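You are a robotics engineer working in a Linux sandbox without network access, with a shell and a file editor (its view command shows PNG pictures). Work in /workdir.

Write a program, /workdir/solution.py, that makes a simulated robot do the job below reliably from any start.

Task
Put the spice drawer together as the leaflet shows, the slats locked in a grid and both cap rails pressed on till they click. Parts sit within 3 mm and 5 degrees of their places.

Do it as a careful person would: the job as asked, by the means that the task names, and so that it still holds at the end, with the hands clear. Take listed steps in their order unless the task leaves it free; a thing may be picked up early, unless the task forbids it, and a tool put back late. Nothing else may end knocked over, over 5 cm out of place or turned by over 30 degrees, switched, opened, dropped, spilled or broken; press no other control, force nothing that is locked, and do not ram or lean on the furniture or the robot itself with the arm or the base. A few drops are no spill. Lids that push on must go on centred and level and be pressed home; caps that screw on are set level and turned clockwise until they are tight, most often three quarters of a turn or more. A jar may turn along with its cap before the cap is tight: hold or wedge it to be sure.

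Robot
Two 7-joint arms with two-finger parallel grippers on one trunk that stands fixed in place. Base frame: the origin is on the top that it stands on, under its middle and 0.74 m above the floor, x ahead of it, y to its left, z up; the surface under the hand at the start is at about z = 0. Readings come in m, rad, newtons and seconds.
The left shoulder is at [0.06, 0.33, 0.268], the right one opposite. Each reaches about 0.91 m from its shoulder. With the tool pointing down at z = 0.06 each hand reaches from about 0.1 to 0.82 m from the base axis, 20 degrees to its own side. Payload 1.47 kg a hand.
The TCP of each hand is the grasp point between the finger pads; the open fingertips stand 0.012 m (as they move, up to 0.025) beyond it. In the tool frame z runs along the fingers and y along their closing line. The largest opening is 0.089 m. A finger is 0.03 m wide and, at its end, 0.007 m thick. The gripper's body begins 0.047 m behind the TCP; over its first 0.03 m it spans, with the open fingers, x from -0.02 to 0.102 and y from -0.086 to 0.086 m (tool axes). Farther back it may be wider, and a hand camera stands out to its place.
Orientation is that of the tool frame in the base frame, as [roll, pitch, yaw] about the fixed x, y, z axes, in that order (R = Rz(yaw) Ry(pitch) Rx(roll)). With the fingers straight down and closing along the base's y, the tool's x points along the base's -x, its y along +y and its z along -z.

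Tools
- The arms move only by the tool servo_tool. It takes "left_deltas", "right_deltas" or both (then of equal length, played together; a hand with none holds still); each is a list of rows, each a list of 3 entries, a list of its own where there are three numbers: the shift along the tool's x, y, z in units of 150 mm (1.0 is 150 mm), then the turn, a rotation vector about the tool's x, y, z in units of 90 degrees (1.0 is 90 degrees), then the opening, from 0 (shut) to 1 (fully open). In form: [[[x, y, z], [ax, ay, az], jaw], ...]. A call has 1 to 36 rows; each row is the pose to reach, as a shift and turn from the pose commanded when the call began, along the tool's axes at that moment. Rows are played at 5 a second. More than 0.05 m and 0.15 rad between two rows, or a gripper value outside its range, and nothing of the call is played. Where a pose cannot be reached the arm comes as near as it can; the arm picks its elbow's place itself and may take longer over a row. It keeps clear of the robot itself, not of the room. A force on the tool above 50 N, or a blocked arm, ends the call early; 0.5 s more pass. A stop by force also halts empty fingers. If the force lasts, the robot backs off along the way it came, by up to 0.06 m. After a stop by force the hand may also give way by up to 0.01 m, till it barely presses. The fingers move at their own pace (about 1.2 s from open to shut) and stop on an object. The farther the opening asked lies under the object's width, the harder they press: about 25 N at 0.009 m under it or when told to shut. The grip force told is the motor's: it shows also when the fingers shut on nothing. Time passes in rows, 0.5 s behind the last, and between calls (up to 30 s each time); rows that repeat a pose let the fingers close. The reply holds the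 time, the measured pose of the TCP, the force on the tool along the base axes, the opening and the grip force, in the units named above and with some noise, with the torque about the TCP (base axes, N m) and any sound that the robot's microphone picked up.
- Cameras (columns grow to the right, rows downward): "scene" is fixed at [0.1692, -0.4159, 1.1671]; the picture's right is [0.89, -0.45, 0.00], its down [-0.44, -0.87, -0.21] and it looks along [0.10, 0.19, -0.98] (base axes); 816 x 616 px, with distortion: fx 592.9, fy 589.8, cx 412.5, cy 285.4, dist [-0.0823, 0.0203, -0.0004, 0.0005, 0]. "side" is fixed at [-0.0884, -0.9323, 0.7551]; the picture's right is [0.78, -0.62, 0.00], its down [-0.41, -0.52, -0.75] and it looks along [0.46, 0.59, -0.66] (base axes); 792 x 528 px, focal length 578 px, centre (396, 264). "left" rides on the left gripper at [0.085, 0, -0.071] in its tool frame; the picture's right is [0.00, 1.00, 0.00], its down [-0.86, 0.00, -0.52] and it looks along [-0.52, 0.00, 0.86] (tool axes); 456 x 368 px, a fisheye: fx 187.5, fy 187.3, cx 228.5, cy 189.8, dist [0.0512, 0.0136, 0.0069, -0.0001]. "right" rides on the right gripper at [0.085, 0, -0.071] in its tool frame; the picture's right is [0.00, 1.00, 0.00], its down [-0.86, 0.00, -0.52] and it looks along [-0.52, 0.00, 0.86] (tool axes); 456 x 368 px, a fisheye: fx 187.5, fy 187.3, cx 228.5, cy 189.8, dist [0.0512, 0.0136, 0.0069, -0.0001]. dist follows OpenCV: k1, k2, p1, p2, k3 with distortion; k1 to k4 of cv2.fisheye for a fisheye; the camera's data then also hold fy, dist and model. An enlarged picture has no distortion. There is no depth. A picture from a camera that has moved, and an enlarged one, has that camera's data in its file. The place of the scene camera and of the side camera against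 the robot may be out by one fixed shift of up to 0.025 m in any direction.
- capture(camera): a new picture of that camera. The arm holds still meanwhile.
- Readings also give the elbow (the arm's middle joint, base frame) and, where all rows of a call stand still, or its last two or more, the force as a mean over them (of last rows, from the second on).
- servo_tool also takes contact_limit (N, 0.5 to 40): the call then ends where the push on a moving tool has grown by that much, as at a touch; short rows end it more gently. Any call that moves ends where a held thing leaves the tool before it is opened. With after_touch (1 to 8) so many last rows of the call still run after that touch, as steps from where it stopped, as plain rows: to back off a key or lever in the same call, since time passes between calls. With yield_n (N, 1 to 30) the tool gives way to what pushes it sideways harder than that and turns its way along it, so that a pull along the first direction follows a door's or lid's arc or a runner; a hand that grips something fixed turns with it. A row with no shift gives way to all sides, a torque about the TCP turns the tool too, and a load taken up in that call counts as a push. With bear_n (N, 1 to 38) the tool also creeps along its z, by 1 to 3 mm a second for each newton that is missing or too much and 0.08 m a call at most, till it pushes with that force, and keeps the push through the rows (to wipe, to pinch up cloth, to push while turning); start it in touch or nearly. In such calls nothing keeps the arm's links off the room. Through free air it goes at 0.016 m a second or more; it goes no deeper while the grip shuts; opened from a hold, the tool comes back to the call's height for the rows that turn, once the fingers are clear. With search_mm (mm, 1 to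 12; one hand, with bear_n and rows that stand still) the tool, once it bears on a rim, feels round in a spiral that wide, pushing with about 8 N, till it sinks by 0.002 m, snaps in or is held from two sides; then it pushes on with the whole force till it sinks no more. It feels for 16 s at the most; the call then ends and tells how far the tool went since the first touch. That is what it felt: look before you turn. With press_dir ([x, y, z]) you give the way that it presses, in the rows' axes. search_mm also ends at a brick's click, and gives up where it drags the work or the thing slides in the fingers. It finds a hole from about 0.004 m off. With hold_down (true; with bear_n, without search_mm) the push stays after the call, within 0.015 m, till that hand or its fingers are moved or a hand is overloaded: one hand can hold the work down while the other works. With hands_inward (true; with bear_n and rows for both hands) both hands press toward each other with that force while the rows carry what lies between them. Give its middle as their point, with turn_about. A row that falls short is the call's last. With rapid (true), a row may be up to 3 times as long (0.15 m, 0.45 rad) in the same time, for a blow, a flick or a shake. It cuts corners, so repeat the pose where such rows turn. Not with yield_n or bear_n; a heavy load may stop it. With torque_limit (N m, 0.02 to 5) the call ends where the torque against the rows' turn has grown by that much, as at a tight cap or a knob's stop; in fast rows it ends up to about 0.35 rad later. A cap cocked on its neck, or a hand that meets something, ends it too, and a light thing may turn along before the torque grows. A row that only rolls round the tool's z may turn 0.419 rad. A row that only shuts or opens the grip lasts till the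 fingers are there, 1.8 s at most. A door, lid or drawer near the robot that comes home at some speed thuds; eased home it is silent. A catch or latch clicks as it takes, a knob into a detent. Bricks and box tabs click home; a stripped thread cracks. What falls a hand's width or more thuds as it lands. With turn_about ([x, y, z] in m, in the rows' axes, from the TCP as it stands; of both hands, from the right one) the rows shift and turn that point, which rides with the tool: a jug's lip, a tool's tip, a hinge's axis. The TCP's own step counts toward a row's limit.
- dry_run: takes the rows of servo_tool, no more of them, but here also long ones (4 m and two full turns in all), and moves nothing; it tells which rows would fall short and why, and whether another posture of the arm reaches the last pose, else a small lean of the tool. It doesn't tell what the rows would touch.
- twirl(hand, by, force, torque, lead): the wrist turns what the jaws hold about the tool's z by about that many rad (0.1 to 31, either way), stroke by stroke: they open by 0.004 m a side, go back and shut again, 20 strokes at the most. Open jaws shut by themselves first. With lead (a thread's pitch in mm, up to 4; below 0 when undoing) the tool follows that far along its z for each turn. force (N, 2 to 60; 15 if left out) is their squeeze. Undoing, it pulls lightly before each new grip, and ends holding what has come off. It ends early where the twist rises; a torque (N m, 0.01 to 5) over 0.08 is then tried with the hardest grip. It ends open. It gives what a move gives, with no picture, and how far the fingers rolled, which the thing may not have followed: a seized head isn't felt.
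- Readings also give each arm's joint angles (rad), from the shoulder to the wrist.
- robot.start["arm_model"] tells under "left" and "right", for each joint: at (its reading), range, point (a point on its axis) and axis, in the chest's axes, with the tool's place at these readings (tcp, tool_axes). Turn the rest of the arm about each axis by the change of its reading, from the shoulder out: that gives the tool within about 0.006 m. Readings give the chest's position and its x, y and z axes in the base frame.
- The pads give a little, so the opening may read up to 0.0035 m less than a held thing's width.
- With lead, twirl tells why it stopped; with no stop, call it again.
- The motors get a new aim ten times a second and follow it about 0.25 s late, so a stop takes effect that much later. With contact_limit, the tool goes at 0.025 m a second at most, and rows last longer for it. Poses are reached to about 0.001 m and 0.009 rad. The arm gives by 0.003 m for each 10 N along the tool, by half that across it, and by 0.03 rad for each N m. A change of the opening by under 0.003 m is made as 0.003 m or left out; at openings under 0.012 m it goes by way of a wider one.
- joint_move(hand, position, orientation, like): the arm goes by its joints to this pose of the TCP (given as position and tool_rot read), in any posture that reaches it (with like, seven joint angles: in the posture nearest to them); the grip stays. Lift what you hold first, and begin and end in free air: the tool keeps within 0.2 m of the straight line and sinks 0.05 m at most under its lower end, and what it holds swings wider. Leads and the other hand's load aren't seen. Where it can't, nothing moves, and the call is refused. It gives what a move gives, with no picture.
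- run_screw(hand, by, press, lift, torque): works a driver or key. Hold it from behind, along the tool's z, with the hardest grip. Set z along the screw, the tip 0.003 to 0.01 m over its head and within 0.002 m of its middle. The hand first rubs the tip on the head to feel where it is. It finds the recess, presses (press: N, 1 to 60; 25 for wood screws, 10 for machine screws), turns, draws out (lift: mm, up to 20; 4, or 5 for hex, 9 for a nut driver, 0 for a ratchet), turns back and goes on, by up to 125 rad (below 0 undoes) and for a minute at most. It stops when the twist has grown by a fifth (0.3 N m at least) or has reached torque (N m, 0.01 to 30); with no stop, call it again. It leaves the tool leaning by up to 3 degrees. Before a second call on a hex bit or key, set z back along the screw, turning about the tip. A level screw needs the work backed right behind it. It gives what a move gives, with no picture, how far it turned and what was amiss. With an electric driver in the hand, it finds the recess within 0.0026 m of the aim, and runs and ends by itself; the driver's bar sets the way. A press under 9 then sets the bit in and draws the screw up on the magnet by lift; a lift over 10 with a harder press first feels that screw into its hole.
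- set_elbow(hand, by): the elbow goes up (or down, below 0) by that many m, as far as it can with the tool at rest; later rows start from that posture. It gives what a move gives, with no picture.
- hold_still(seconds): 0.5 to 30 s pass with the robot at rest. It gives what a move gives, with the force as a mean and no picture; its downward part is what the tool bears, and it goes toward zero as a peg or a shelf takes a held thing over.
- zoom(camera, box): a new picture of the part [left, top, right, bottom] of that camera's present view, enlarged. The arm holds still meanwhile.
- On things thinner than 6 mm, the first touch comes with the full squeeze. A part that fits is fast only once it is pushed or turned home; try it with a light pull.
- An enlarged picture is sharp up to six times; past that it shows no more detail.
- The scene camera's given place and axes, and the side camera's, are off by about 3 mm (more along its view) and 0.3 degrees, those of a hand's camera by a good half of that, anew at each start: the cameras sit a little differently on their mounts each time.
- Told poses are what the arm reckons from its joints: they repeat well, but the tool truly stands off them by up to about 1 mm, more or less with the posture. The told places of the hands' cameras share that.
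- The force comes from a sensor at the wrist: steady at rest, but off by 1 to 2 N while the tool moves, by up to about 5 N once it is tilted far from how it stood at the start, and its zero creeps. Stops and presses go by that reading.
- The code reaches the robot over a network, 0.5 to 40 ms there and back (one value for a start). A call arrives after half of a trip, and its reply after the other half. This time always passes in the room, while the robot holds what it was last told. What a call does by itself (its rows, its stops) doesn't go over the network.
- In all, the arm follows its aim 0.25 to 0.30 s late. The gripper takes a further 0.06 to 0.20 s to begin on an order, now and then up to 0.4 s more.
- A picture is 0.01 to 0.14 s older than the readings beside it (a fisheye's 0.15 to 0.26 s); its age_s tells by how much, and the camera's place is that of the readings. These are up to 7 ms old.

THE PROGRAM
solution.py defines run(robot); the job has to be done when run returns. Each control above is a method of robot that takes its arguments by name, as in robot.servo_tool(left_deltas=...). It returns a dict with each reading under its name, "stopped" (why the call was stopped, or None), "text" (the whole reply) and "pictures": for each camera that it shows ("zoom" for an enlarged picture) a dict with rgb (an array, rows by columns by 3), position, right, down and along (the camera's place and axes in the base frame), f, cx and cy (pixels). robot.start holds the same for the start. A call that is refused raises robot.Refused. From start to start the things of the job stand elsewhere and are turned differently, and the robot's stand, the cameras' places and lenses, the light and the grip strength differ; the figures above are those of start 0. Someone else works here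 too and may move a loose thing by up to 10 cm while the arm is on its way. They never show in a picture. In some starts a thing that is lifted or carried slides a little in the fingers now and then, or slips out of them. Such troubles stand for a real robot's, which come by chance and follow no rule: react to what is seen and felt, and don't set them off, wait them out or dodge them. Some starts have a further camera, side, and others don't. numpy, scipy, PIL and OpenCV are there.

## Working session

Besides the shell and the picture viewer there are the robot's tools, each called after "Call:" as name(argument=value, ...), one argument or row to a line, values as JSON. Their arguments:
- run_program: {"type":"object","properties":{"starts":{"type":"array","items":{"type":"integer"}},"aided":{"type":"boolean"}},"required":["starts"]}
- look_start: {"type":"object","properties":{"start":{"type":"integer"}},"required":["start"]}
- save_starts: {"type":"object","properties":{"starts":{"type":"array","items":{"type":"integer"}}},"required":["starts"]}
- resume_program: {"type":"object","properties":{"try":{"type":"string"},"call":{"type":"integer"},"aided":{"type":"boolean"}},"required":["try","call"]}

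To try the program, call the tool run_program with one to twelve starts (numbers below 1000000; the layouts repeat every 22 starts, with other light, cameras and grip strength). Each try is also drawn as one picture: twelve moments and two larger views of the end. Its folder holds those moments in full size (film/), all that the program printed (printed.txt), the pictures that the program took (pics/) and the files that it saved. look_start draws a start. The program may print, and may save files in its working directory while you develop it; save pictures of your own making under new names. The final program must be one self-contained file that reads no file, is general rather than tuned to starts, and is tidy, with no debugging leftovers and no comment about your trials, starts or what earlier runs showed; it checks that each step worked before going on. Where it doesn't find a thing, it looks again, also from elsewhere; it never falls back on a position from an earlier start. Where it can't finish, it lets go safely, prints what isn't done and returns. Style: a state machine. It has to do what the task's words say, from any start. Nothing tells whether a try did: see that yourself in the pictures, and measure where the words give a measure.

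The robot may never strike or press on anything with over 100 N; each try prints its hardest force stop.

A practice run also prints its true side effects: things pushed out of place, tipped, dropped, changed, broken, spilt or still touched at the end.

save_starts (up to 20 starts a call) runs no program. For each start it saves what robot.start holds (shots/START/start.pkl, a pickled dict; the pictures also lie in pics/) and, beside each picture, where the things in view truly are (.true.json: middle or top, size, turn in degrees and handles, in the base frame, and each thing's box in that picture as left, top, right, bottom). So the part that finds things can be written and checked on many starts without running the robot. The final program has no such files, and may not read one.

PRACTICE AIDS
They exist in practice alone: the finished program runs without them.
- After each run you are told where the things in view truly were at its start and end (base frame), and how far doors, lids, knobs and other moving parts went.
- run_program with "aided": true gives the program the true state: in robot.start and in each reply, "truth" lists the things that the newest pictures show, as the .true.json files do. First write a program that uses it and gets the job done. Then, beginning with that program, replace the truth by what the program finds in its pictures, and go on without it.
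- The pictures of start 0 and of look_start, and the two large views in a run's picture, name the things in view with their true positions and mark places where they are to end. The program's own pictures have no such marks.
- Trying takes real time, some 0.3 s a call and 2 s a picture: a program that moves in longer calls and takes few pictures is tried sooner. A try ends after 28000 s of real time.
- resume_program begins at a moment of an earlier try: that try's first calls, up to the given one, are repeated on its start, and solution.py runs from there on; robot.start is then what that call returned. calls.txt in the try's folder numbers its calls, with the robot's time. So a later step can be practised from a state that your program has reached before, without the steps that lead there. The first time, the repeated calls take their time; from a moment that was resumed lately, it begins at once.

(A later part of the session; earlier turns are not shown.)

```bash
cd /workdir && cat src/a_geometry.py src/b_shapes.py src/c_vision.py
```

```text
"""Assembles the spice drawer: back, front, three short slats, two long slats, two cap rails.

Things are found by fitting their edge models to the hands' pictures. Lengths are in metres
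unless a name or a docstring says mm; a pose is a 4 x 4 matrix in the base frame.
"""
import itertools
from collections import Counter
from enum import Enum, auto
from functools import cached_property
from typing import NamedTuple

import cv2
import numpy as np
from scipy.spatial.transform import Rotation

MM = 0.001
PI = np.pi


# ---------------------------------------------------------------- poses and boxes

def pose_of(position=(0, 0, 0), turn=(0, 0, 0)):
    """The pose at a position, turned by a rotation vector."""
    pose = np.eye(4)
    pose[:3, :3] = Rotation.from_rotvec(turn).as_matrix()
    pose[:3, 3] = position
    return pose


def inverse(pose):
    return np.linalg.inv(pose)


def apply(pose, points):
    return np.asarray(points, float) @ pose[:3, :3].T + pose[:3, 3]


def transport(pose):
    """How a small shift and turn in a pose's own axes read in the axes that it is given in."""
    turn = pose[:3, :3]
    return np.block([[turn, np.cross(pose[:3, 3], turn.T).T], [np.zeros((3, 3)), turn]])


def step_between(a, b):
    """The shift and the turn, in a's axes, that take pose a to pose b."""
    return np.concatenate([(inverse(a) @ b)[:3, 3], turn_between(a, b)])


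def raised(pose, height):
    return pose_of((0, 0, height)) @ pose


def turn_between(a, b):
    """The rotation vector, in a's axes, that turns pose a into pose b."""
    return Rotation.from_matrix(a[:3, :3].T @ b[:3, :3]).as_rotvec()


def angle_between(a, b):
    return np.linalg.norm(turn_between(a, b))


def distance(a, b):
    return np.linalg.norm(a[:3, 3] - b[:3, 3])


def blend(a, b, share):
    pose = a @ pose_of(turn=share * turn_between(a, b))
    pose[:3, 3] += share * (b[:3, 3] - a[:3, 3])
    return pose


def heading(pose):
    return np.arctan2(pose[1, 0], pose[0, 0])


def levelled(pose):
    return pose_of(pose[:3, 3], (0, 0, heading(pose)))


def unit(vectors):
    return vectors / np.maximum(np.linalg.norm(vectors, axis=-1, keepdims=True), 1e-12)


def box(x, y, z):
    """A box from its three ranges in mm."""
    return np.sort(np.array([x, y, z], float), axis=1).T * MM


class Solid:
    """Boxes placed in the base frame: their middles, axes (as columns) and half sizes."""

    def __init__(self, *placed):
        middles, axes, halves = [np.zeros((0, 3))], [np.zeros((0, 3, 3))], [np.zeros((0, 3))]
        for pose, boxes in placed:
            middles.append(apply(pose, boxes.mean(axis=1)))
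            axes.append(np.broadcast_to(pose[:3, :3], (len(boxes), 3, 3)))
            halves.append((boxes[:, 1] - boxes[:, 0]) / 2)
        self.middles, self.axes, self.halves = map(np.concatenate, (middles, axes, halves))

    def first_hit(self, origin, rays):
        """For each ray, the multiple of it at which it enters the solid, and that face's number."""
        towards = self.middles - origin
        clear = (towards ** 2).sum(axis=1) - (self.halves ** 2).sum(axis=1)
        ray, hit = np.nonzero(unit(rays) @ towards.T > np.where(clear > 0, np.sqrt(abs(clear)), -np.inf))
        way = (rays @ self.axes)[hit, ray].T + 1e-12
        centre = np.einsum("ni,nij->jn", towards, self.axes)[:, hit] / way
        span = self.halves.T[:, hit] / np.abs(way)
        enter, leave = (centre - span).max(axis=0), (centre + span).min(axis=0)
        order = np.nonzero((enter < leave) & (leave > 0))[0]
        order = order[np.argsort(-enter[order])]
        nearest, faces = np.full(len(rays), np.inf), np.full(len(rays), -1)
        nearest[ray[order]] = enter[order]
        faces[ray[order]] = 3 * hit[order] + (centre - span)[:, order].argmax(axis=0)
        return nearest, faces

    def gap(self, other):
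        """The least gap to another solid by separating axes; below zero where they overlap."""
        between = other.middles[None] - self.middles[:, None]
        reach = np.linalg.norm(self.halves, axis=1)[:, None] + np.linalg.norm(other.halves, axis=1)
        i, j = np.nonzero(np.linalg.norm(between, axis=2) < reach + 0.05)
        if len(i) == 0:
            return 0.05
        a, b = self.axes[i].transpose(0, 2, 1), other.axes[j].transpose(0, 2, 1)
        normals = np.concatenate([a, b, np.cross(a[:, :, None], b[:, None]).reshape(-1, 9, 3)], 1)
        usable = np.linalg.norm(normals, axis=2) > 1e-3
        normals = unit(normals)
        gaps = (np.abs(normals @ between[i, j, :, None])
                - np.abs(normals @ self.axes[i]) @ self.halves[i, :, None]
                - np.abs(normals @ other.axes[j]) @ other.halves[j, :, None])[..., 0]
        return min(0.05, np.where(usable, gaps, -np.inf).max(axis=1).min())


def solid_of(things, *more):
    return Solid(*[thing.placed for thing in things], *more)


class Shape:
    """A rigid shape made of boxes, with points along its edges.

    x runs along its length, z up from its foot. core is the box whose long edges anchor a
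    search; bulk holds boxes that take room but show no useful edges. It is gripped by its core
    or its other handles, best lead from the middle; roll is its lean when it stands.
    """

    def __init__(self, name, boxes, core, bulk=(), spacing=4, roll=0.0, lead=0.0, handles=()):
        self.name, self.core, self.roll = name, core, roll
        self.lead, self.handles = lead * MM, [core, *handles]
        self.boxes = np.array([*boxes, *bulk])
        self.low, self.high = self.boxes[:, 0].min(axis=0), self.boxes[:, 1].max(axis=0)
        self.middle = (self.low + self.high) / 2
        self.corners = np.array([corner for low, high in self.boxes
                                 for corner in itertools.product(*zip(low, high))])
        found = [self._edge(low, high, axis, sides, spacing * MM)
                 for low, high in boxes for axis in range(3)
                 for sides in itertools.product((-1, 1), repeat=2)]
        self.points, self.tangents, self.outward, self.convex = map(np.concatenate, zip(*found))

    def _edge(self, low, high, axis, sides, spacing):
        """Points on one edge of a box, where the shape as a whole has a corner."""
        length = high[axis] - low[axis]
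        count = max(2, round(length / spacing)) if length > 3.5 * MM else 0
        across = np.delete(np.eye(3), axis, axis=0)
        points = np.tile(np.where(np.array(sides) @ across > 0, high, low), (count, 1))
        points[:, axis] = low[axis] + length * (np.arange(count) + 0.5) / max(count, 1)
        quadrants = np.array([(1, 1), (1, -1), (-1, 1), (-1, -1)]) @ across
        probes = (points[:, None] + 0.2 * MM * quadrants)[:, :, None]
        filled = ((probes > self.boxes[:, 0]) & (probes < self.boxes[:, 1])).all(axis=3).any(axis=2)
        outward = np.sign(-(filled @ quadrants))
        keep = filled.sum(axis=1) % 2 == 1
        return (points[keep], np.tile(np.eye(3)[axis], (keep.sum(), 1)), outward[keep],
                filled.sum(axis=1)[keep] == 1)


class Thing:
    """A shape at a pose."""

    def __init__(self, shape, pose):
        self.shape, self.pose = shape, pose

    @property
    def middle(self):
        return apply(self.pose, self.shape.middle)

    @property
    def placed(self):
        return self.pose, self.shape.boxes



class Obstacle(NamedTuple):
    """Boxes that take room and hide things, but that are not looked for."""
    pose: np.ndarray
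    boxes: np.ndarray
    shape = None

    @property
    def placed(self):
        return self.pose, self.boxes

# ---------------------------------------------------------------- the kit and the gripper (mm)

PANEL_AT = 105.0
SHORT_AT = (-67.5, 0.0, 67.5)
LONG_AT = (33.5, -33.5)
WALL_AT = 138.0
FLOOR_TOP, PANEL_TOP, WALL_TOP, RAIL_FOOT = 8.0, 78.0, 90.0, 79.0
LEAD_IN = 1.3


def between_slots(ends, slots, widen=0.0):
    """The ranges that are left between two ends by slots, each given as (middle, width)."""
    cuts = [middle + side * (width / 2 + widen) for middle, width in slots for side in (-1, 1)]
    cuts = sorted(cuts + list(ends))
    return list(zip(cuts[::2], cuts[1::2]))


def slotted(half_length, slots, y, root, mouth):
    """A strip from height root to height mouth, cut by slots that widen at the mouth."""
    ends, neck = (-half_length, half_length), mouth - 3 * np.sign(mouth - root)
    return ([box(x, y, (root, neck)) for x in between_slots(ends, slots)]
            + [box(x, y, (neck, mouth)) for x in between_slots(ends, slots, LEAD_IN)])


def frame_shape():
    grooves = [(side * PANEL_AT, 13) for side in (-1, 1)] + [(x, 7) for x in LONG_AT]
    boxes = [box((-120, 120), (-144, 144), (2, FLOOR_TOP))]
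    mat_and_runners = [box((-135, 135), (-165, 165), (0, 2))]
    for side in (-1, 1):
        boxes += [box((-120, 120), (137 * side, 144 * side), (FLOOR_TOP, WALL_TOP))]
        boxes += slotted(120, grooves, (132 * side, 137 * side), FLOOR_TOP, WALL_TOP)
        mat_and_runners += [box((-112, 112), (144 * side, 150 * side), (25, 60))]
    return Shape("frame", boxes, box((-120, 120), (-144, 144), (2, WALL_TOP)), mat_and_runners, 7)


def rack_shape(low, high):
    """The two combs that hold a part upright, in the part's axes; low and high are its faces."""
    pieces = [((low - 21, high + 21), (-5, 0)), ((low - 21, low - 0.5), (0, 18)),
              ((high + 0.5, high + 21), (0, 18))]
    boxes = [box((38 * side, 62 * side), y, z) for side in (-1, 1) for y, z in pieces]
    return Shape("rack", boxes, boxes[0])


SHORT_SLOTS = [(y, 7) for y in SHORT_AT]
PANEL = [box((-136, 136), (-6, 2), (0, 70))] + slotted(136, SHORT_SLOTS, (2, 6), 0, 70)
FACE = box((-155, 155), (-34, -18), (0, 100))

FRAME = frame_shape()
BACK = Shape("back panel", PANEL, box((-136, 136), (-6, 6), (0, 70)))
FRONT = Shape("front", PANEL + [FACE, box((-110, 110), (-18, -6), (0, 64))], FACE,
              [box((-12, 12), (-50, -34), (38, 62))])
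SHORT = Shape("short slat", [box((-101.5, 101.5), (-3, 3), (0, 27))]
              + slotted(101.5, [(x, 7) for x in LONG_AT], (-3, 3), 27, 54),
              box((-101.5, 101.5), (-3, 3), (0, 54)))
LONG = Shape("long slat", [box((-136, 136), (-3, 3), (27, 54))]
             + slotted(136, SHORT_SLOTS, (-3, 3), 27, 0), box((-136, 136), (-3, 3), (0, 54)),
             lead=35)
RAIL = Shape("cap rail", [box((-120, 120), (-9, 9), (11, 14))]
             + [box((-120, 120), (6.2 * side, 9 * side), (0, 11)) for side in (-1, 1)],
             box((-120, 120), (-9, 9), (0, 14)), lead=10)
BAR = box((-80, 80), (-4, 4), (0, 21))
BATTEN = Shape("batten", [BAR], BAR)
RACKS = {BACK: rack_shape(-6, 6), FRONT: rack_shape(-34, 6), SHORT: rack_shape(-3, 3),
         LONG: rack_shape(-3, 3)}
SHEET = box((-210, 210), (-1, 1), (0, 297))
LEAFLET = Shape("leaflet", [SHEET], SHEET, [box((-208, 208), (3, 40), (30, 240))], 6, roll=-0.51)
TABLE = np.array([box((-500, 1200), (-1200, 1200), (-100, 0))])
PILLAR = np.array([box((-65, 65), (-65, 65), (0, 380))])

FULL_OPENING = 0.089
CAMERA = np.array([[0, -0.855, -0.519, 0.085], [1, 0, 0, 0], [0, -0.519, 0.855, -0.071], [0, 0, 0, 1]])


def tip_reach(opening):
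    """How far the fingertips stand beyond the TCP at an opening."""
    return np.interp(opening / MM, (0, 27, 55, 72, 89), (25, 24, 20.5, 17, 11.5)) * MM


def finger_boxes(opening):
    half, tip = opening / MM / 2, tip_reach(opening) / MM
    knuckle = 55 + 0.75 * half
    return np.array([piece for side in (-1, 1) for piece in (
        box((-15.5, 15.5), (side * half, side * (half + 7)), (tip - 9, tip)),
        box((-15.5, 15.5), (side * half, side * (half + 13)), (tip - 40, tip - 9)),
        box((-15, 15), (side * (half + 3), side * (half + 24)), (tip - 72, tip - 38)),
        box((-9, 9), (side * (half + 10), side * knuckle), (tip - 100, tip - 54)))])


PALM = np.array([box((-26, 26), (-53, 53), (-100, -47)), box((-38, 38), (-53, 53), (-190, -100))])
HOUSING = np.array([box((26, 111), (-17, 17), (-130, -66)), box((-65, -26), (-20, 20), (-125, -80)),
                    box((-60, 60), (-60, 60), (-300, -190))])


def hand_boxes(opening):
    return np.concatenate([finger_boxes(opening), PALM, HOUSING])


# ---------------------------------------------------------------- pictures and edge fitting

EDGE_CONTRAST = 0.02
DARK = 30


def spread_of(shift_mm, turn):
    return np.concatenate([np.broadcast_to(shift_mm, 3) * MM, np.broadcast_to(turn, 3)])


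class View:
    """An enlarged picture of a hand's camera; it follows that camera's calibration."""

    def __init__(self, picture, arm):
        self.arm = arm
        self.told = np.eye(4)
        self.told[:3] = np.column_stack([picture[k] for k in ("right", "down", "along", "position")])
        self.told[:3, :3] = Rotation.from_matrix(self.told[:3, :3]).as_matrix()
        self.focal, self.centre = float(picture["f"]), np.array([picture["cx"], picture["cy"]]) - 0.5
        self.image = picture["rgb"].astype(np.float32)
        self.size = np.array(self.image.shape[1::-1])
        self.gripper = arm.pose, np.concatenate([finger_boxes(arm.width), PALM])

    @property
    def pose(self):
        return self.told @ self.arm.mount

    def project(self, points):
        """Pixels and depths of points of the base frame."""
        pose = self.pose
        local = (points - pose[:3, 3]) @ pose[:3, :3]
        depth = np.maximum(local[..., 2], 1e-3)
        return self.centre + self.focal * local[..., :2] / depth[..., None], depth

    def rays(self, pixels):
        """The rays through pixels, of depth one."""
        flat = (pixels - self.centre) / self.focal
        return np.concatenate([flat, np.ones_like(flat[..., :1])], axis=-1) @ self.pose[:3, :3].T

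    def inside(self, pixels, margin=4):
        return ((pixels > margin) & (pixels < self.size - 1 - margin)).all(axis=-1)

    def visible(self, thing, others):
        """Indices of the thing's edge points that this view shows."""
        shape, eye = thing.shape, self.pose[:3, 3]
        points = apply(thing.pose, shape.points + 0.25 * MM * shape.outward)
        rays = points - eye
        sideways = np.abs((unit(rays) * (shape.tangents @ thing.pose[:3, :3].T)).sum(axis=1)) < 0.95
        chosen = np.nonzero(self.inside(self.project(points)[0]) & sideways)[0]
        chosen = chosen[Solid(thing.placed).first_hit(eye, rays[chosen])[0] > 1]
        hit = solid_of(others, self.gripper).first_hit(eye, rays[chosen])[0]
        return chosen[hit > 1 - 2 * MM / np.linalg.norm(rays[chosen], axis=1)]

    @cached_property
    def segments(self):
        """The picture's straight edges, as pairs of pixels."""
        grey = np.clip(112 * np.log(1 + self.image / DARK).mean(axis=2), 0, 255).astype(np.uint8)
        found = cv2.createLineSegmentDetector(cv2.LSD_REFINE_STD, 0.8, 0.6, 1.0).detect(grey)[0]
        found = np.zeros((0, 2, 2)) if found is None else found.reshape(-1, 2, 2).astype(float)
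        return found[np.linalg.norm(found[:, 1] - found[:, 0], axis=1) > 7]

    def edges_near(self, pixels, along, stretch, reach, count=4):
        """Offsets (px, along the normal) and strengths (0 to 1) of the edges near each pixel."""
        normal = along[:, ::-1] * (-1, 1)
        steps = np.arange(-reach - 3, reach + 4)
        sweep = np.linspace(-0.5, 0.5, 7)[:, None] * (stretch[:, None] * along)[:, None]
        grid = pixels[:, None, None] + steps[:, None, None] * normal[:, None, None] + sweep[:, None]
        grid = grid.reshape(len(pixels), -1, 2).astype(np.float32)
        strip = cv2.remap(self.image, grid, None, cv2.INTER_LINEAR, borderMode=cv2.BORDER_REPLICATE)
        strip = strip.reshape(len(pixels), len(steps), -1, 3).mean(axis=2)
        slope = (2 * (strip[:, 3:-1] - strip[:, 1:-3]) + strip[:, 4:] - strip[:, :-4]) / 8
        slope = np.sqrt((slope ** 2).mean(axis=2))
        before, here, after = slope[:, :-2], slope[:, 1:-1], slope[:, 2:]
        peak = (here >= before) & (here > after)
        offset = steps[3:-3] + 0.5 * (before - after) / np.minimum(before - 2 * here + after, -1e-9)
        faint = EDGE_CONTRAST * (strip[:, 3:-3].mean(axis=2) + DARK)
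        strength = np.where(peak, here ** 2 / (here ** 2 + faint ** 2), 0)
        best = np.argsort(-strength * (1 - 0.3 * np.abs(steps[3:-3]) / reach), axis=1)[:, :count]
        return (np.take_along_axis(np.where(peak, offset, 0), best, 1),
                np.take_along_axis(strength, best, 1))


class Match:
    """A thing's visible edge points, each with the edges that the views show near it.

    Offsets are in metres at the point's depth. A step is a shift and a turn of the thing in its
    own axes, about the pivot; slopes tells how a step moves each point across its edge.
    """

    def __init__(self, thing, views, others, spread, pivot):
        shape, turn = thing.shape, thing.pose[:3, :3]
        rows = [(np.zeros((0, 6)), np.zeros((0, 4)), np.zeros((0, 4)), np.zeros(0),
                 np.zeros(0, int), np.zeros(0, int))]
        for number, view in enumerate(views):
            index = view.visible(thing, others)
            if len(index) == 0:
                continue
            points = apply(thing.pose, shape.points[index])
            pixels, depth = view.project(points)
            ahead = view.project(points + 3 * MM * shape.tangents[index] @ turn.T)[0] - pixels
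            along, pixel_size = unit(ahead), depth / view.focal
            normal = along[:, ::-1] * (-1, 1)
            lean = -((pixels - view.centre) * normal).sum(axis=1) / view.focal
            across = np.column_stack([normal, lean]) @ view.pose[:3, :3].T @ turn
            slopes = np.hstack([across, np.cross(shape.points[index] - pivot, across)])
            reach = (2.5 * np.linalg.norm(slopes * spread, axis=1) + MM) / pixel_size
            stretch = np.clip(np.linalg.norm(ahead, axis=1), 4, 14)
            offsets, strengths = view.edges_near(pixels, along, stretch,
                                                 int(np.clip(reach.max(), 4, 90)))
            rows.append((slopes, offsets * pixel_size[:, None], strengths,
                         np.hypot(0.3 * MM, 0.6 * pixel_size), index, np.full(len(index), number)))
        (self.slopes, self.offsets, self.strengths, self.blur, self.index,
         self.view) = map(np.concatenate, zip(*rows))
        self.crosswise = shape.tangents[self.index, 0] == 0

    def agreement(self, step, slack):
        """How well each point meets each of its edges after a step."""
        miss = self.offsets - (self.slopes @ step)[:, None]
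        return self.strengths * np.exp(-0.5 * miss ** 2 / (self.blur ** 2 + slack ** 2)[:, None])

    def best_of(self, steps, slack, spread):
        """The step, of many, that a sample of the points agrees with best."""
        stride = 1 + len(self.blur) // 500
        moves = (steps @ self.slopes[::stride].T).astype(np.float32)
        blur = (2 * (self.blur[::stride] ** 2 + slack ** 2)).astype(np.float32)
        agreement = np.zeros_like(moves)
        for offsets, strengths in zip(*(a[::stride].T.astype(np.float32)
                                        for a in (self.offsets, self.strengths))):
            np.maximum(agreement, strengths / (1 + (offsets - moves) ** 2 / blur / 2) ** 2, out=agreement)
        return steps[np.argmax(stride * agreement.sum(axis=1) - 0.5 * ((steps / spread) ** 2).sum(axis=1))]

    def pull(self, step, slack):
        """Each point's wanted offset and its weight, for a least squares step."""
        agreement = self.agreement(step, slack)
        best = agreement.argmax(axis=1)[:, None]
        weight = np.take_along_axis(agreement, best, 1)[:, 0] / (self.blur ** 2 + slack ** 2)
        return np.take_along_axis(self.offsets, best, 1)[:, 0], weight


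class Fit:
    """The pose of a thing that agrees best with the views, within a spread about its pose.

    spread holds the doubt in the shift along and the turn about the thing's own axes. support
    is the share of its visible edges that the views show; doubt is what is left of the spread.
    """

    def __init__(self, thing, views, others, spread, slack=0.0, pivot=None):
        spread = np.asarray(spread, float)
        pivot = thing.shape.middle if pivot is None else pivot
        self.pose, self.support, self.end_support, self.seen = thing.pose, 0.0, 0.0, 0
        self.doubt, self.cov, taken = spread, np.diag(spread ** 2), np.zeros(6)
        for narrowing in (1.0, 0.3, 0.0):
            self.match = Match(Thing(thing.shape, self.pose), views, others, narrowing * spread, pivot)
            if len(self.match.blur) < 10:
                return
            step = self._search(spread, taken, slack) if narrowing == 1 else np.zeros(6)
            step = self._polish(step, spread, taken, slack)
            taken += step
            self.pose = self.pose @ pose_of(pivot + step[:3], step[3:]) @ pose_of(-pivot)
        agreement = self.match.agreement(step, slack).max(axis=1)
        ends = agreement[self.match.crosswise]
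        self.support, self.seen = agreement.mean(), len(agreement)
        self.end_support = ends.sum() / max(len(ends), 4)

    @property
    def good(self):
        return self.support > 0.42 and self.end_support > 0.3

    @property
    def sure(self):
        return self.support > 0.57 and self.end_support > 0.48

    @property
    def evidence(self):
        return self.seen * (self.support - 0.35)

    def _search(self, spread, taken, slack):
        """A step found by ever closer random trials and by scans along each axis."""
        match, random, step = self.match, np.random.default_rng(0), np.zeros(6)
        size = np.median(np.linalg.norm(match.slopes * spread, axis=1))
        for scale, count in ((1.2, 600), (0.4, 200), (0.15, 100)):
            trials = np.vstack([step, step + scale * spread * random.normal(size=(count, 6))])
            step = match.best_of(trials, np.hypot(slack, 0.15 * scale * size), spread)
        step = self._polish(step, spread, taken, np.hypot(slack, 0.1 * size))
        for axis in range(6):
            trials = np.tile(step, (62, 1))
            trials[1:, axis] = np.linspace(-2.5, 2.5, 61) * spread[axis]
            step = match.best_of(trials, np.hypot(slack, 0.04 * size), spread)
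        return step

    def _polish(self, step, spread, taken, slack):
        slopes = self.match.slopes
        for _ in range(6):
            wanted, weight = self.match.pull(step, slack)
            weighted = 0.2 * slopes.T * weight
            stiffness = weighted @ slopes + np.diag(spread ** -2.0)
            step = np.linalg.solve(stiffness, weighted @ wanted - taken / spread ** 2)
        self.cov = np.linalg.inv(stiffness)
        self.doubt = np.sqrt(np.diag(self.cov))
        return step



def calibrate(frame, views, others):
    """Finds how the cameras sit on the hands, and the frame's pose, from views all round it."""
    arms = list(dict.fromkeys(view.arm for view in views))
    pivot, wobble = frame.shape.middle, np.diag(spread_of(0.3, 0.001) ** 2)
    prior = np.concatenate([spread_of((5, 5, 0.3), (0.001, 0.001, 0.02))]
                           + [spread_of((1.5, 1.5, 3), 0.003)] * len(arms)) ** -2.0
    for spread in (spread_of(3, 0.006), spread_of(1, 0.003)):
        middle = frame.pose @ pose_of(pivot)
        stiffness = np.diag(prior)
        pull = -prior * np.concatenate([(0, 0, frame.pose[2, 3], 0, 0, 0)]
                                       + [step_between(np.eye(4), arm.mount) for arm in arms])
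        for view in views:
            fit = Fit(frame, [view], others, spread)
            lever, first = transport(inverse(middle) @ view.pose), 6 + 6 * arms.index(view.arm)
            slopes = np.eye(6, len(prior))
            slopes[:, first:first + 6] = -lever
            weighted = slopes.T @ np.linalg.inv(fit.cov + lever @ wobble @ lever.T)
            stiffness += weighted @ slopes
            pull += weighted @ step_between(middle, fit.pose @ pose_of(pivot))
        steps = [pose_of(*step) for step in np.linalg.solve(stiffness, pull).reshape(-1, 2, 3)]
        frame.pose = levelled(middle @ steps[0] @ pose_of(-pivot))
        for arm, step in zip(arms, steps[1:]):
            arm.mount = arm.mount @ step
```

```bash
cd /workdir && cat src/d_search.py src/e_arm.py src/f_grasps.py
```

```text
# ---------------------------------------------------------------- finding things

TURN_BINS = 16
CHANCE = 0.15
WORKSPACE = np.array([(0.02, -0.8), (0.72, 0.55)])


def within_reach(points, margin=0.0):
    return ((points[..., :2] > WORKSPACE[0] + margin) & (points[..., :2] < WORKSPACE[1] - margin)).all(axis=-1)


class Sketch:
    """The straight edges of a view that neither the known things nor their print account for."""

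    def __init__(self, view, known):
        self.view, self.pose = view, view.pose.astype(np.float32)
        starts, ways = view.segments[:, 0], view.segments[:, 1] - view.segments[:, 0]
        probes = starts[:, None] + np.linspace(0.15, 0.85, 4)[:, None] * ways[:, None]
        aside = 2.5 * unit(ways)[:, None, ::-1] * (-1, 1)
        rays = view.rays(np.array([probes - aside, probes, probes + aside])).reshape(-1, 3)
        printed = [thing for thing in known if thing.shape is LEAFLET]
        solid = Solid(view.gripper, *[thing.placed for thing in printed + known])
        faces = solid.first_hit(view.pose[:3, 3], rays)[1].reshape(3, len(starts), 4)
        busy = 3 * (len(view.gripper[1]) + len(printed) * len(LEAFLET.boxes))
        taken = (faces != faces[1]).any(axis=0) | ((faces[1] >= 0) & (faces[1] < busy))
        self.free = taken.mean(axis=1) < 0.7
        self.nearness = np.zeros((TURN_BINS, *view.image.shape[:2]), np.uint8)
        turns = np.floor(np.arctan2(ways[:, 1], ways[:, 0]) * TURN_BINS / PI - 0.5).astype(int)
        for number, layer in enumerate(self.nearness):
            chosen = view.segments[self.free & ((number - turns) % TURN_BINS < 2)]
            for level, thickness in ((110, 4), (255, 2)):
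                cv2.polylines(layer, list(np.round(16 * chosen).astype(np.int32)), False, level,
                              thickness, cv2.LINE_8, 4)

    def evidence(self, points, tangents):
        """How much this sketch speaks for (above 0) or against an edge at each point."""
        view, turn = self.view, self.pose[:3, :3]
        local = turn.T @ (points - self.pose[:3, 3]).reshape(-1, 3).T
        u, v = local[:2] / np.maximum(local[2], 1e-3)
        column, row = (view.focal * w + float(c + 0.5) for w, c in zip((u, v), view.centre))
        inside = np.nonzero((column > 2) & (column < view.size[0] - 2)
                            & (row > 2) & (row < view.size[1] - 2))[0]
        way = turn.T @ np.broadcast_to(tangents, points.shape).reshape(-1, 3)[inside].T
        angle = np.arctan2(way[1] - v[inside] * way[2], way[0] - u[inside] * way[2])
        result = np.zeros(len(u), np.float32)
        result[inside] = self.nearness[np.floor(angle * TURN_BINS / PI).astype(int) % TURN_BINS,
                                       row[inside].astype(int), column[inside].astype(int)] / 255 - CHANCE
        return result.reshape(points.shape[:-1])


def lines_in_space(sketches, sloping):
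    """The edges that several sketches agree on, best first: (ends, sketch's and segment's number)."""
    rises = np.arange(-0.45, 0.46, 0.025) if sloping else np.zeros(1)
    height, rise = (grid.ravel() for grid in np.meshgrid(np.arange(0, 0.125, 0.003), rises))
    shares, found = np.linspace(0.05, 0.95, 6, dtype=np.float32)[:, None], []
    for number, sketch in enumerate(sketches):
        eye, rays = sketch.pose[:3, 3], sketch.view.rays(sketch.view.segments)
        rays = rays / np.maximum(-rays[..., 2:], 1e-3)
        flat = eye + rays * (eye[2] - 0.04)
        lengths = np.linalg.norm(flat[:, 1] - flat[:, 0], axis=1)
        chosen = np.nonzero(sketch.free & (lengths > (0.04 if sloping else 0.025))
                            & within_reach(flat.mean(axis=1)))[0]
        for batch in np.array_split(chosen, 1 + len(chosen) * len(height) // 10000):
            levels = height[:, None] + rise[:, None] * lengths[batch, None, None] * (-0.5, 0.5)
            ends = (eye + rays[batch, None] * (eye[2] - levels[..., None])).astype(np.float32)
            ways = ends[:, :, 1:] - ends[:, :, :1]
            points = ends[:, :, :1] + shares * ways
            scores = sum(other.evidence(points, ways) for other in sketches if other is not sketch)
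            scores = np.where(levels.min(axis=2) > -0.003, scores.mean(axis=2), 0)
            for k, score, level, end in zip(batch, scores, levels, ends):
                for _ in range(2):
                    best = np.argmax(score)
                    if score[best] > 0.7:
                        found.append((score[best] * lengths[k], end[best].astype(float), number, k))
                    score[np.abs(level - level[best]).max(axis=1) < 0.012] = 0
    return [entry[1:] for entry in sorted(found, key=lambda entry: -entry[0])]


def distinct(lines):
    """The lines without those that lie along an earlier one."""
    kept = np.zeros((0, 2, 3))
    for ends in lines:
        offsets = ends - kept.mean(axis=1)[:, None]
        aside = np.linalg.norm(np.cross(offsets, unit(kept[:, 1:] - kept[:, :1])), axis=2)
        if not ((aside.max(axis=1) < 0.002) & (np.linalg.norm(offsets.mean(axis=1), axis=1) < 0.08)).any():
            kept = np.concatenate([kept, ends[None]])
    return kept


def rough_scores(shape, index, poses, sketches):
    """For each pose, how well the sketches bear out some of the shape's edge points."""
    poses, scores = poses.astype(np.float32), np.zeros(len(poses))
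    own, turns = shape.points[index].astype(np.float32), poses[:, :3, :3].transpose(0, 2, 1)
    points, tangents = own @ turns + poses[:, None, :3, 3], shape.tangents[index].astype(np.float32) @ turns
    outward = shape.outward[index].T.astype(np.float32)
    for sketch in sketches:
        near = np.nonzero(sketch.view.inside(sketch.view.project(poses[:, :3, 3])[0], -100))[0]
        eyes = np.einsum("nij,nj->ni", turns[near], sketch.pose[:3, 3] - poses[near, :3, 3])
        fronts = sum((eyes[:, None, k] - own[:, k]) * outward[k] > 0 for k in range(3))
        facing = fronts > np.where(shape.convex[index], 0, 1)
        scores[near] += (sketch.evidence(points[near], tangents[near]) * facing).sum(axis=1)
    return scores


def candidates(shape, lines, sketches, any_way_up):
    """Poses, the likeliest first, at which a long edge of the shape's core lies on a line."""
    rolls = np.arange(0, 2 * PI, PI / 45) if any_way_up else [shape.roll]
    edges = np.array([pose_of(turn=(0, 0, flip)) @ pose_of(turn=(roll, 0, 0)) @ pose_of((0, -y, -z))
                      for flip in (0, PI) for roll in rolls
                      for y in shape.core[:, 1] for z in shape.core[:, 2]])
    section = np.unique(shape.corners[:, 1:], axis=0)
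    waist = np.nonzero((shape.tangents[:, 0] == 1) & (np.abs(shape.points[:, 0] - 0.016) < 0.007))[0]
    starts, spares = [np.zeros((0, 4, 4))], []
    for start, end in lines:
        way, spare = unit(end - start), np.ptp(shape.core[:, 0]) + 0.01 - np.linalg.norm(end - start)
        poses = (pose_of((start + end) / 2, (0, 0, np.arctan2(way[1], way[0])))
                 @ pose_of(turn=(0, -np.arcsin(way[2]), 0)) @ edges)
        feet = (poses[:, 2, 1:3] @ section.T).min(axis=1) + poses[:, 2, 3]
        starts.append(poses[(feet > -0.006) & (any_way_up | (feet < 0.012)) & (spare > 0)])
        if len(starts[-1]) > 16:
            starts[-1] = starts[-1][np.argsort(-rough_scores(shape, waist, starts[-1], sketches))[:8]]
        spares += [spare / 2] * len(starts[-1])
    starts = np.concatenate(starts)
    slid = [best_slide(shape, starts[k], spares[k], sketches)
            for k in np.argsort(-rough_scores(shape, waist, starts, sketches))[:80]]
    return [pose for _, pose in sorted(slid, key=lambda entry: -entry[0]) if within_reach(pose[:3, 3])]


def best_slide(shape, pose, span, sketches):
    """The best rough score of a pose as it is slid lengthwise, and that pose."""
    slides = np.linspace(-span, span, 1 + int(span / 0.002))
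    poses = pose + slides[:, None, None] * np.outer(pose[:, 0], (0, 0, 0, 1))
    scores = rough_scores(shape, np.random.default_rng(0).permutation(len(shape.points))[:120],
                          poses, sketches)
    return scores.max(), poses[scores.argmax()]


def believable(fit, shape, known):
    """Whether the views bear a thing out, and it neither floats nor sticks in another."""
    gap = Solid((fit.pose, shape.boxes)).gap(solid_of(known, (np.eye(4), TABLE)))
    return fit.good and fit.seen > 60 and -0.004 < gap < (0.005 if shape in (RAIL, BATTEN) else 0.012)


def best_fit(shape, poses, sketches, known, spread):
    """The most believable fit of a shape that starts from one of the poses, or None."""
    views, tried, fits = [sketch.view for sketch in sketches], [], []
    for pose in poses:
        if any((np.abs(step_between(old, pose)) < (0.02, 0.004, 0.004, 0.1, 0.04, 0.04)).all()
               for old in tried):
            continue
        tried.append(pose)
        fit = Fit(Thing(shape, pose), views, known, spread)
        if fit.support > 0.33 and not fit.sure:
            slid = best_slide(shape, fit.pose, shape.high[0], sketches)[1]
            fit = max(fit, Fit(Thing(shape, slid), views, known, spread), key=lambda fit: fit.evidence)
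        if believable(fit, shape, known):
            fits.append(fit)
        if len(tried) == 12 or (fits and fits[-1].sure):
            break
    return max(fits, key=lambda fit: (fit.sure, fit.evidence), default=None)


def find(shapes, views, known, any_way_up=False, hints=()):
    """Those of the shapes that the views show beside the known things, the plainest first.

    hints are poses to be tried before any other.
    """
    sketches, wanted, found = [Sketch(view, known) for view in views], list(shapes), []
    lines = lines_in_space(sketches, any_way_up)
    spread = spread_of(2.5, (0.05, 0.02, 0.01) if any_way_up else (0.015, 0.01, 0.01))
    for doubtful in (False, True):
        for shape in list(wanted):
            free = distinct([ends for ends, number, k in lines if sketches[number].free[k]][:600])
            poses = [*hints, *candidates(shape, free, sketches, any_way_up)]
            fit = best_fit(shape, poses, sketches, known + found, spread)
            if fit and (fit.sure or doubtful or len(shapes) == 1):
                wanted.remove(shape)
                found.append(Thing(shape, fit.pose))
                sketches = [Sketch(view, known + found) for view in views]
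            elif len(shapes) == 1:
                return []
    return found


def right_way_round(thing, views, known, before):
    """Of the poses in which a part has the same outline, the one that the views bear out best.

    Where they cannot tell, it is the one that is turned least from the pose before.
    """
    shape, middle = thing.shape, pose_of(thing.shape.core.mean(axis=0))
    turns = [pose_of(turn=(roll, 0, 0)) @ flip for roll in np.arange(0, 2 * PI, PI / (1 + (shape is RAIL)))
             for flip in [np.eye(4)] + [pose_of(turn=(0, 0, PI))] * (shape in (BACK, FRONT))]
    fits = [Fit(Thing(shape, thing.pose @ middle @ turn @ inverse(middle)), views, known,
                spread_of(1.5, (0.04, 0.006, 0.006))) for turn in turns]
    return max(fits, key=lambda fit: fit.evidence * (1 - 0.02 * angle_between(before, fit.pose))).pose


# ---------------------------------------------------------------- the arms

HAND_DOWN = np.diag([-1.0, 1.0, -1.0, 1.0])
REACH = (0.185, 0.78)
GIVE, TWIST_GIVE = 0.3 * MM, 0.03


class Dropped(Exception):
    """The held part has left the fingers."""


class Blocked(Exception):
    """A move through free air has ended before its goal."""


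def hand_pose(position, yaw):
    """The tool pointing down; at yaw 0 its camera is on the side of the base's -x."""
    return pose_of(position, (0, 0, yaw)) @ HAND_DOWN


def backed(pose, length):
    """A tool's pose drawn back along its fingers."""
    return pose @ pose_of((0, 0, -length))


def line(start, goal, step):
    count = int(np.ceil(max(distance(start, goal) / step, angle_between(start, goal) / 0.13, 1)))
    return [blend(start, goal, (k + 1) / count) for k in range(count)]


class Arm:
    """One arm: its last readings, the pose it was last sent to (aim), its load and its camera."""

    def __init__(self, robot, name):
        self.robot, self.name = robot, name
        self.shoulder = np.array(robot.start["arm_model"][name]["point"][0][:2])
        self.side = np.sign(self.shoulder[1])
        self.mount, self.held, self.hold, self.clicks = np.eye(4), None, None, 0
        self.read(robot.start)
        self.aim, self.opening = self.pose, FULL_OPENING

    @property
    def hand(self):
        return Obstacle(self.pose, hand_boxes(self.width))

    @property
    def home(self):
        return hand_pose((0.28, self.shoulder[1] + 0.23 * self.side, 0.33), PI)

    def read(self, reply):
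        self.pose = pose_of(reply[self.name + "_position"])
        self.pose[:3, :3] = Rotation.from_euler("xyz", reply[self.name + "_tool_rot"]).as_matrix()
        self.width = reply[self.name + "_grip_width"]
        self.load = np.concatenate([reply[self.name + "_contact_force"], reply[self.name + "_torque"]])
        self.stopped = reply.get("stopped") or ""
        heard = " ".join(text for text in reply.get("text", "").splitlines() if text.startswith("heard"))
        self.clicks += ("snap" in heard) - ("pop" in heard)
        if self.held:
            self.held.pose = self.pose @ self.hold
            if self.width < 3 * MM or "left the tool" in self.stopped:
                self.held, self.aim = None, self.pose if self.stopped else self.aim
                raise Dropped

    def rows(self, path):
        steps = [step_between(self.aim, pose) for pose in path]
        return {self.name + "_deltas": [[(step[:3] / 0.15).tolist(), (step[3:] / (PI / 2)).tolist(),
                                         float(self.opening / FULL_OPENING)] for step in steps]}

    def play(self, path, **options):
        """Goes through the poses of a path; tells whether the tool got to its end."""
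        for first in range(0, len(path), 36):
            piece, start = path[first:first + 36], self.aim
            reply = self.robot.servo_tool(**self.rows(piece), **options)
            self.aim = piece[-1]
            self.read(reply)
            if "on the row's line" in reply["text"]:
                self.aim = min(line(start, piece[-1], 0.2 * MM), key=lambda pose: distance(pose, self.pose))
                return False
            if (self.stopped or angle_between(self.pose, self.aim) > 0.06
                    or distance(self.pose, self.aim) > 0.008 + 0.0004 * np.linalg.norm(self.load[:3])):
                self.aim = self.pose
                return False
        return True

    def go(self, path):
        if not self.play(path + path[-1:] * 2):
            raise Blocked

    def glide(self, goal, step=0.025):
        self.go(line(self.aim, goal, step))

    def feel(self, goal, force):
        """Goes slowly towards a goal; tells whether it met something on the way."""
        return not self.play(line(self.aim, goal, 0.004) + [goal] * 2, contact_limit=force)

    def grip(self, opening):
        self.opening = opening
        self.play([self.aim])
        self.play([self.aim] * 3)

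    def take(self, thing, hold):
        self.held, self.hold = thing, hold
        thing.pose = self.pose @ hold

    def let_go(self, opening):
        self.held = None
        self.grip(opening)

    def eased(self, load):
        """The aim, shifted level and turned about the upright as far as a load bends the arm."""
        shift = GIVE * np.where(np.abs(load[:2]) > 1, np.clip(load[:2], -6, 6), 0)
        return self.shifted(shift, TWIST_GIVE * load[5] * (abs(load[5]) > 0.08))

    def steered(self, goal, points):
        """The aim, corrected so that points that ride with the tool come to stand over their goals."""
        miss = (apply(goal, points) - apply(self.pose, points)).mean(axis=0)
        return self.shifted(0.7 * miss[:2], 0.5 * (self.pose[:3, :3] @ turn_between(self.pose, goal))[2])

    def shifted(self, shift, twist):
        return pose_of(self.aim[:3, 3] + (*shift, 0), (0, 0, twist)) @ pose_of(-self.aim[:3, 3]) @ self.aim

    def bearing(self, position):
        offset = position[:2] - self.shoulder
        return np.arctan2(offset[1], offset[0])

    def split(self, pose):
        """A pose as the wrist's turn (0 to 2 pi, with its stops at both ends), yaw and lean."""
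        _, _, z, w = Rotation.from_matrix((pose @ HAND_DOWN)[:3, :3]).as_quat()
        bearing = self.bearing(pose[:3, 3])
        wrist = (2 * np.arctan2(z, w) - bearing) % (2 * PI)
        return wrist, bearing + wrist, turn_between(hand_pose((0, 0, 0), bearing + wrist), pose)

    def may_reach(self, pose):
        return (REACH[0] < np.linalg.norm(pose[:2, 3] - self.shoulder) < REACH[1]
                and abs(self.split(pose)[0] - PI) < PI - 0.3)

    def kept_in_reach(self, pose):
        offset = pose[:2, 3] - self.shoulder
        inside = unit(offset) * np.clip(np.linalg.norm(offset), REACH[0] + 0.05, REACH[1] - 0.1)
        return pose_of((*(inside - offset), 0)) @ pose

    def sweep(self, start, goal, step=0.035):
        """A path that swings round the shoulder and turns the way the wrist allows."""
        first, last = (np.array([np.linalg.norm(pose[:2, 3] - self.shoulder), self.bearing(pose[:3, 3]),
                                 pose[2, 3], self.split(pose)[1], *self.split(pose)[2]])
                       for pose in (start, goal))
        change = last - first
        length = np.linalg.norm(change[:3] * (1, max(first[0], last[0]), 1))
        count = int(np.ceil(max(length / step, (abs(change[3]) + np.linalg.norm(change[4:])) / 0.13, 1)))
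        return [hand_pose((*(self.shoulder + radius * np.array([np.cos(bearing), np.sin(bearing)])), z), yaw)
                @ pose_of(turn=lean)
                for radius, bearing, z, yaw, *lean in np.linspace(first, last, count + 1)[1:]]

    def can_reach(self, poses):
        """Whether the arm can go through these poses in turn, by a dry run."""
        path = [step for start, goal in zip([self.aim] + poses, poses)
                for step in self.sweep(start, goal)[::-6][::-1]]
        try:
            return "every row is in reach" in self.robot.dry_run(**self.rows(path[-36:]))["text"]
        except self.robot.Refused:
            return False

    def straighten(self):
        """Brings the elbow back over the line from the shoulder to the tool."""
        bearing, wrist = self.bearing(self.aim[:3, 3]), self.split(self.aim)[0]
        like = np.array([-self.side * bearing, -0.4, 0, 2.2, 0, 1.2, self.side * (wrist - PI)])
        try:
            self.read(self.robot.joint_move(
                hand=self.name, position=self.aim[:3, 3].tolist(), like=like.tolist(),
                orientation=Rotation.from_matrix(self.aim[:3, :3]).as_euler("xyz").tolist()))
        except self.robot.Refused:
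            return
        if self.stopped:
            self.aim = self.pose

    def look(self, points, margin=0.012):
        """An enlarged picture that holds the points, as far as the camera sees them."""
        local = apply(inverse(self.pose @ CAMERA), points)
        off_axis = np.arctan2(np.linalg.norm(local[:, :2], axis=1), local[:, 2])
        lens = self.robot.start["pictures"][self.name]
        radius = off_axis * np.polyval([*lens["dist"][::-1], 1], np.minimum(off_axis, 1.2) ** 2)
        pixels = (lens["cx"], lens["cy"]) + lens["f"] * radius[:, None] * unit(local[:, :2])
        size = np.array(lens["rgb"].shape[1::-1])
        pixels = np.clip(pixels, (0.14 * size[0], 0), (0.86 * size[0], 0.8 * size[1]))
        pad = lens["f"] * margin / np.linalg.norm(local, axis=1).min()
        low, high = pixels.min(axis=0) - pad, pixels.max(axis=0) + pad
        half = np.clip((high - low) / 2, 38, size / 2)
        middle = np.clip((low + high) / 2, half, size - half)
        window = np.concatenate([middle - half, middle + half]).astype(int)
        return View(self.robot.zoom(camera=self.name, box=window.tolist())["pictures"]["zoom"], self)


# ---------------------------------------------------------------- grasps

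class Grasp(NamedTuple):
    """The tool's pose in a part's axes. quarter counts right angles round the part's length from
    the grasp that comes from its top; along is the distance from its middle."""
    pose: np.ndarray
    width: float
    opening: float
    quarter: int
    along: float
    cost: float

    def clears(self, pose, solid):
        """Whether the hand keeps off a solid, open and shut, when the part is at this pose."""
        tool = pose @ self.pose
        return (Solid((backed(tool, 2 * MM), hand_boxes(self.opening))).gap(solid) > 2 * MM
                and Solid((tool, hand_boxes(self.width))).gap(solid) > 0.7 * MM)


def grasps_of(shape, quarter):
    """The grasps of a shape from one side, the best first."""
    turn, grasps = pose_of(turn=(quarter * PI / 2, 0, 0)), []
    for rank, handle in enumerate(shape.handles):
        low, high = np.sort(apply(inverse(turn), handle), axis=0)
        width, reach = high[1] - low[1], max(high[0] - 14 * MM, 0)
        bites = [bite * MM for bite in (26, 17, 11.5, 8, 4.7) if bite * MM < high[2] - low[2] + 0.008]
        for yaw, along, (shallow, bite), (narrow, spare) in itertools.product(
                (0, PI), np.arange(-(reach // 0.005), reach // 0.005 + 1) * 0.005,
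                enumerate(bites[:3]), enumerate((24 * MM, 12 * MM, 6 * MM))):
            if width + spare > FULL_OPENING:
                continue
            towards_camera = along * np.cos(yaw + PI)
            off = abs(towards_camera - shape.lead) if quarter == 0 else abs(abs(along) - 0.07) / 2
            position = along, (low[1] + high[1]) / 2, high[2] - bite + tip_reach(width)
            grasps.append(Grasp(turn @ hand_pose(position, yaw), width, width + spare, quarter, along,
                                off / 0.02 + 0.8 * shallow + 0.5 * narrow + 2 * rank))
    return sorted(grasps, key=lambda grasp: grasp.cost)
```

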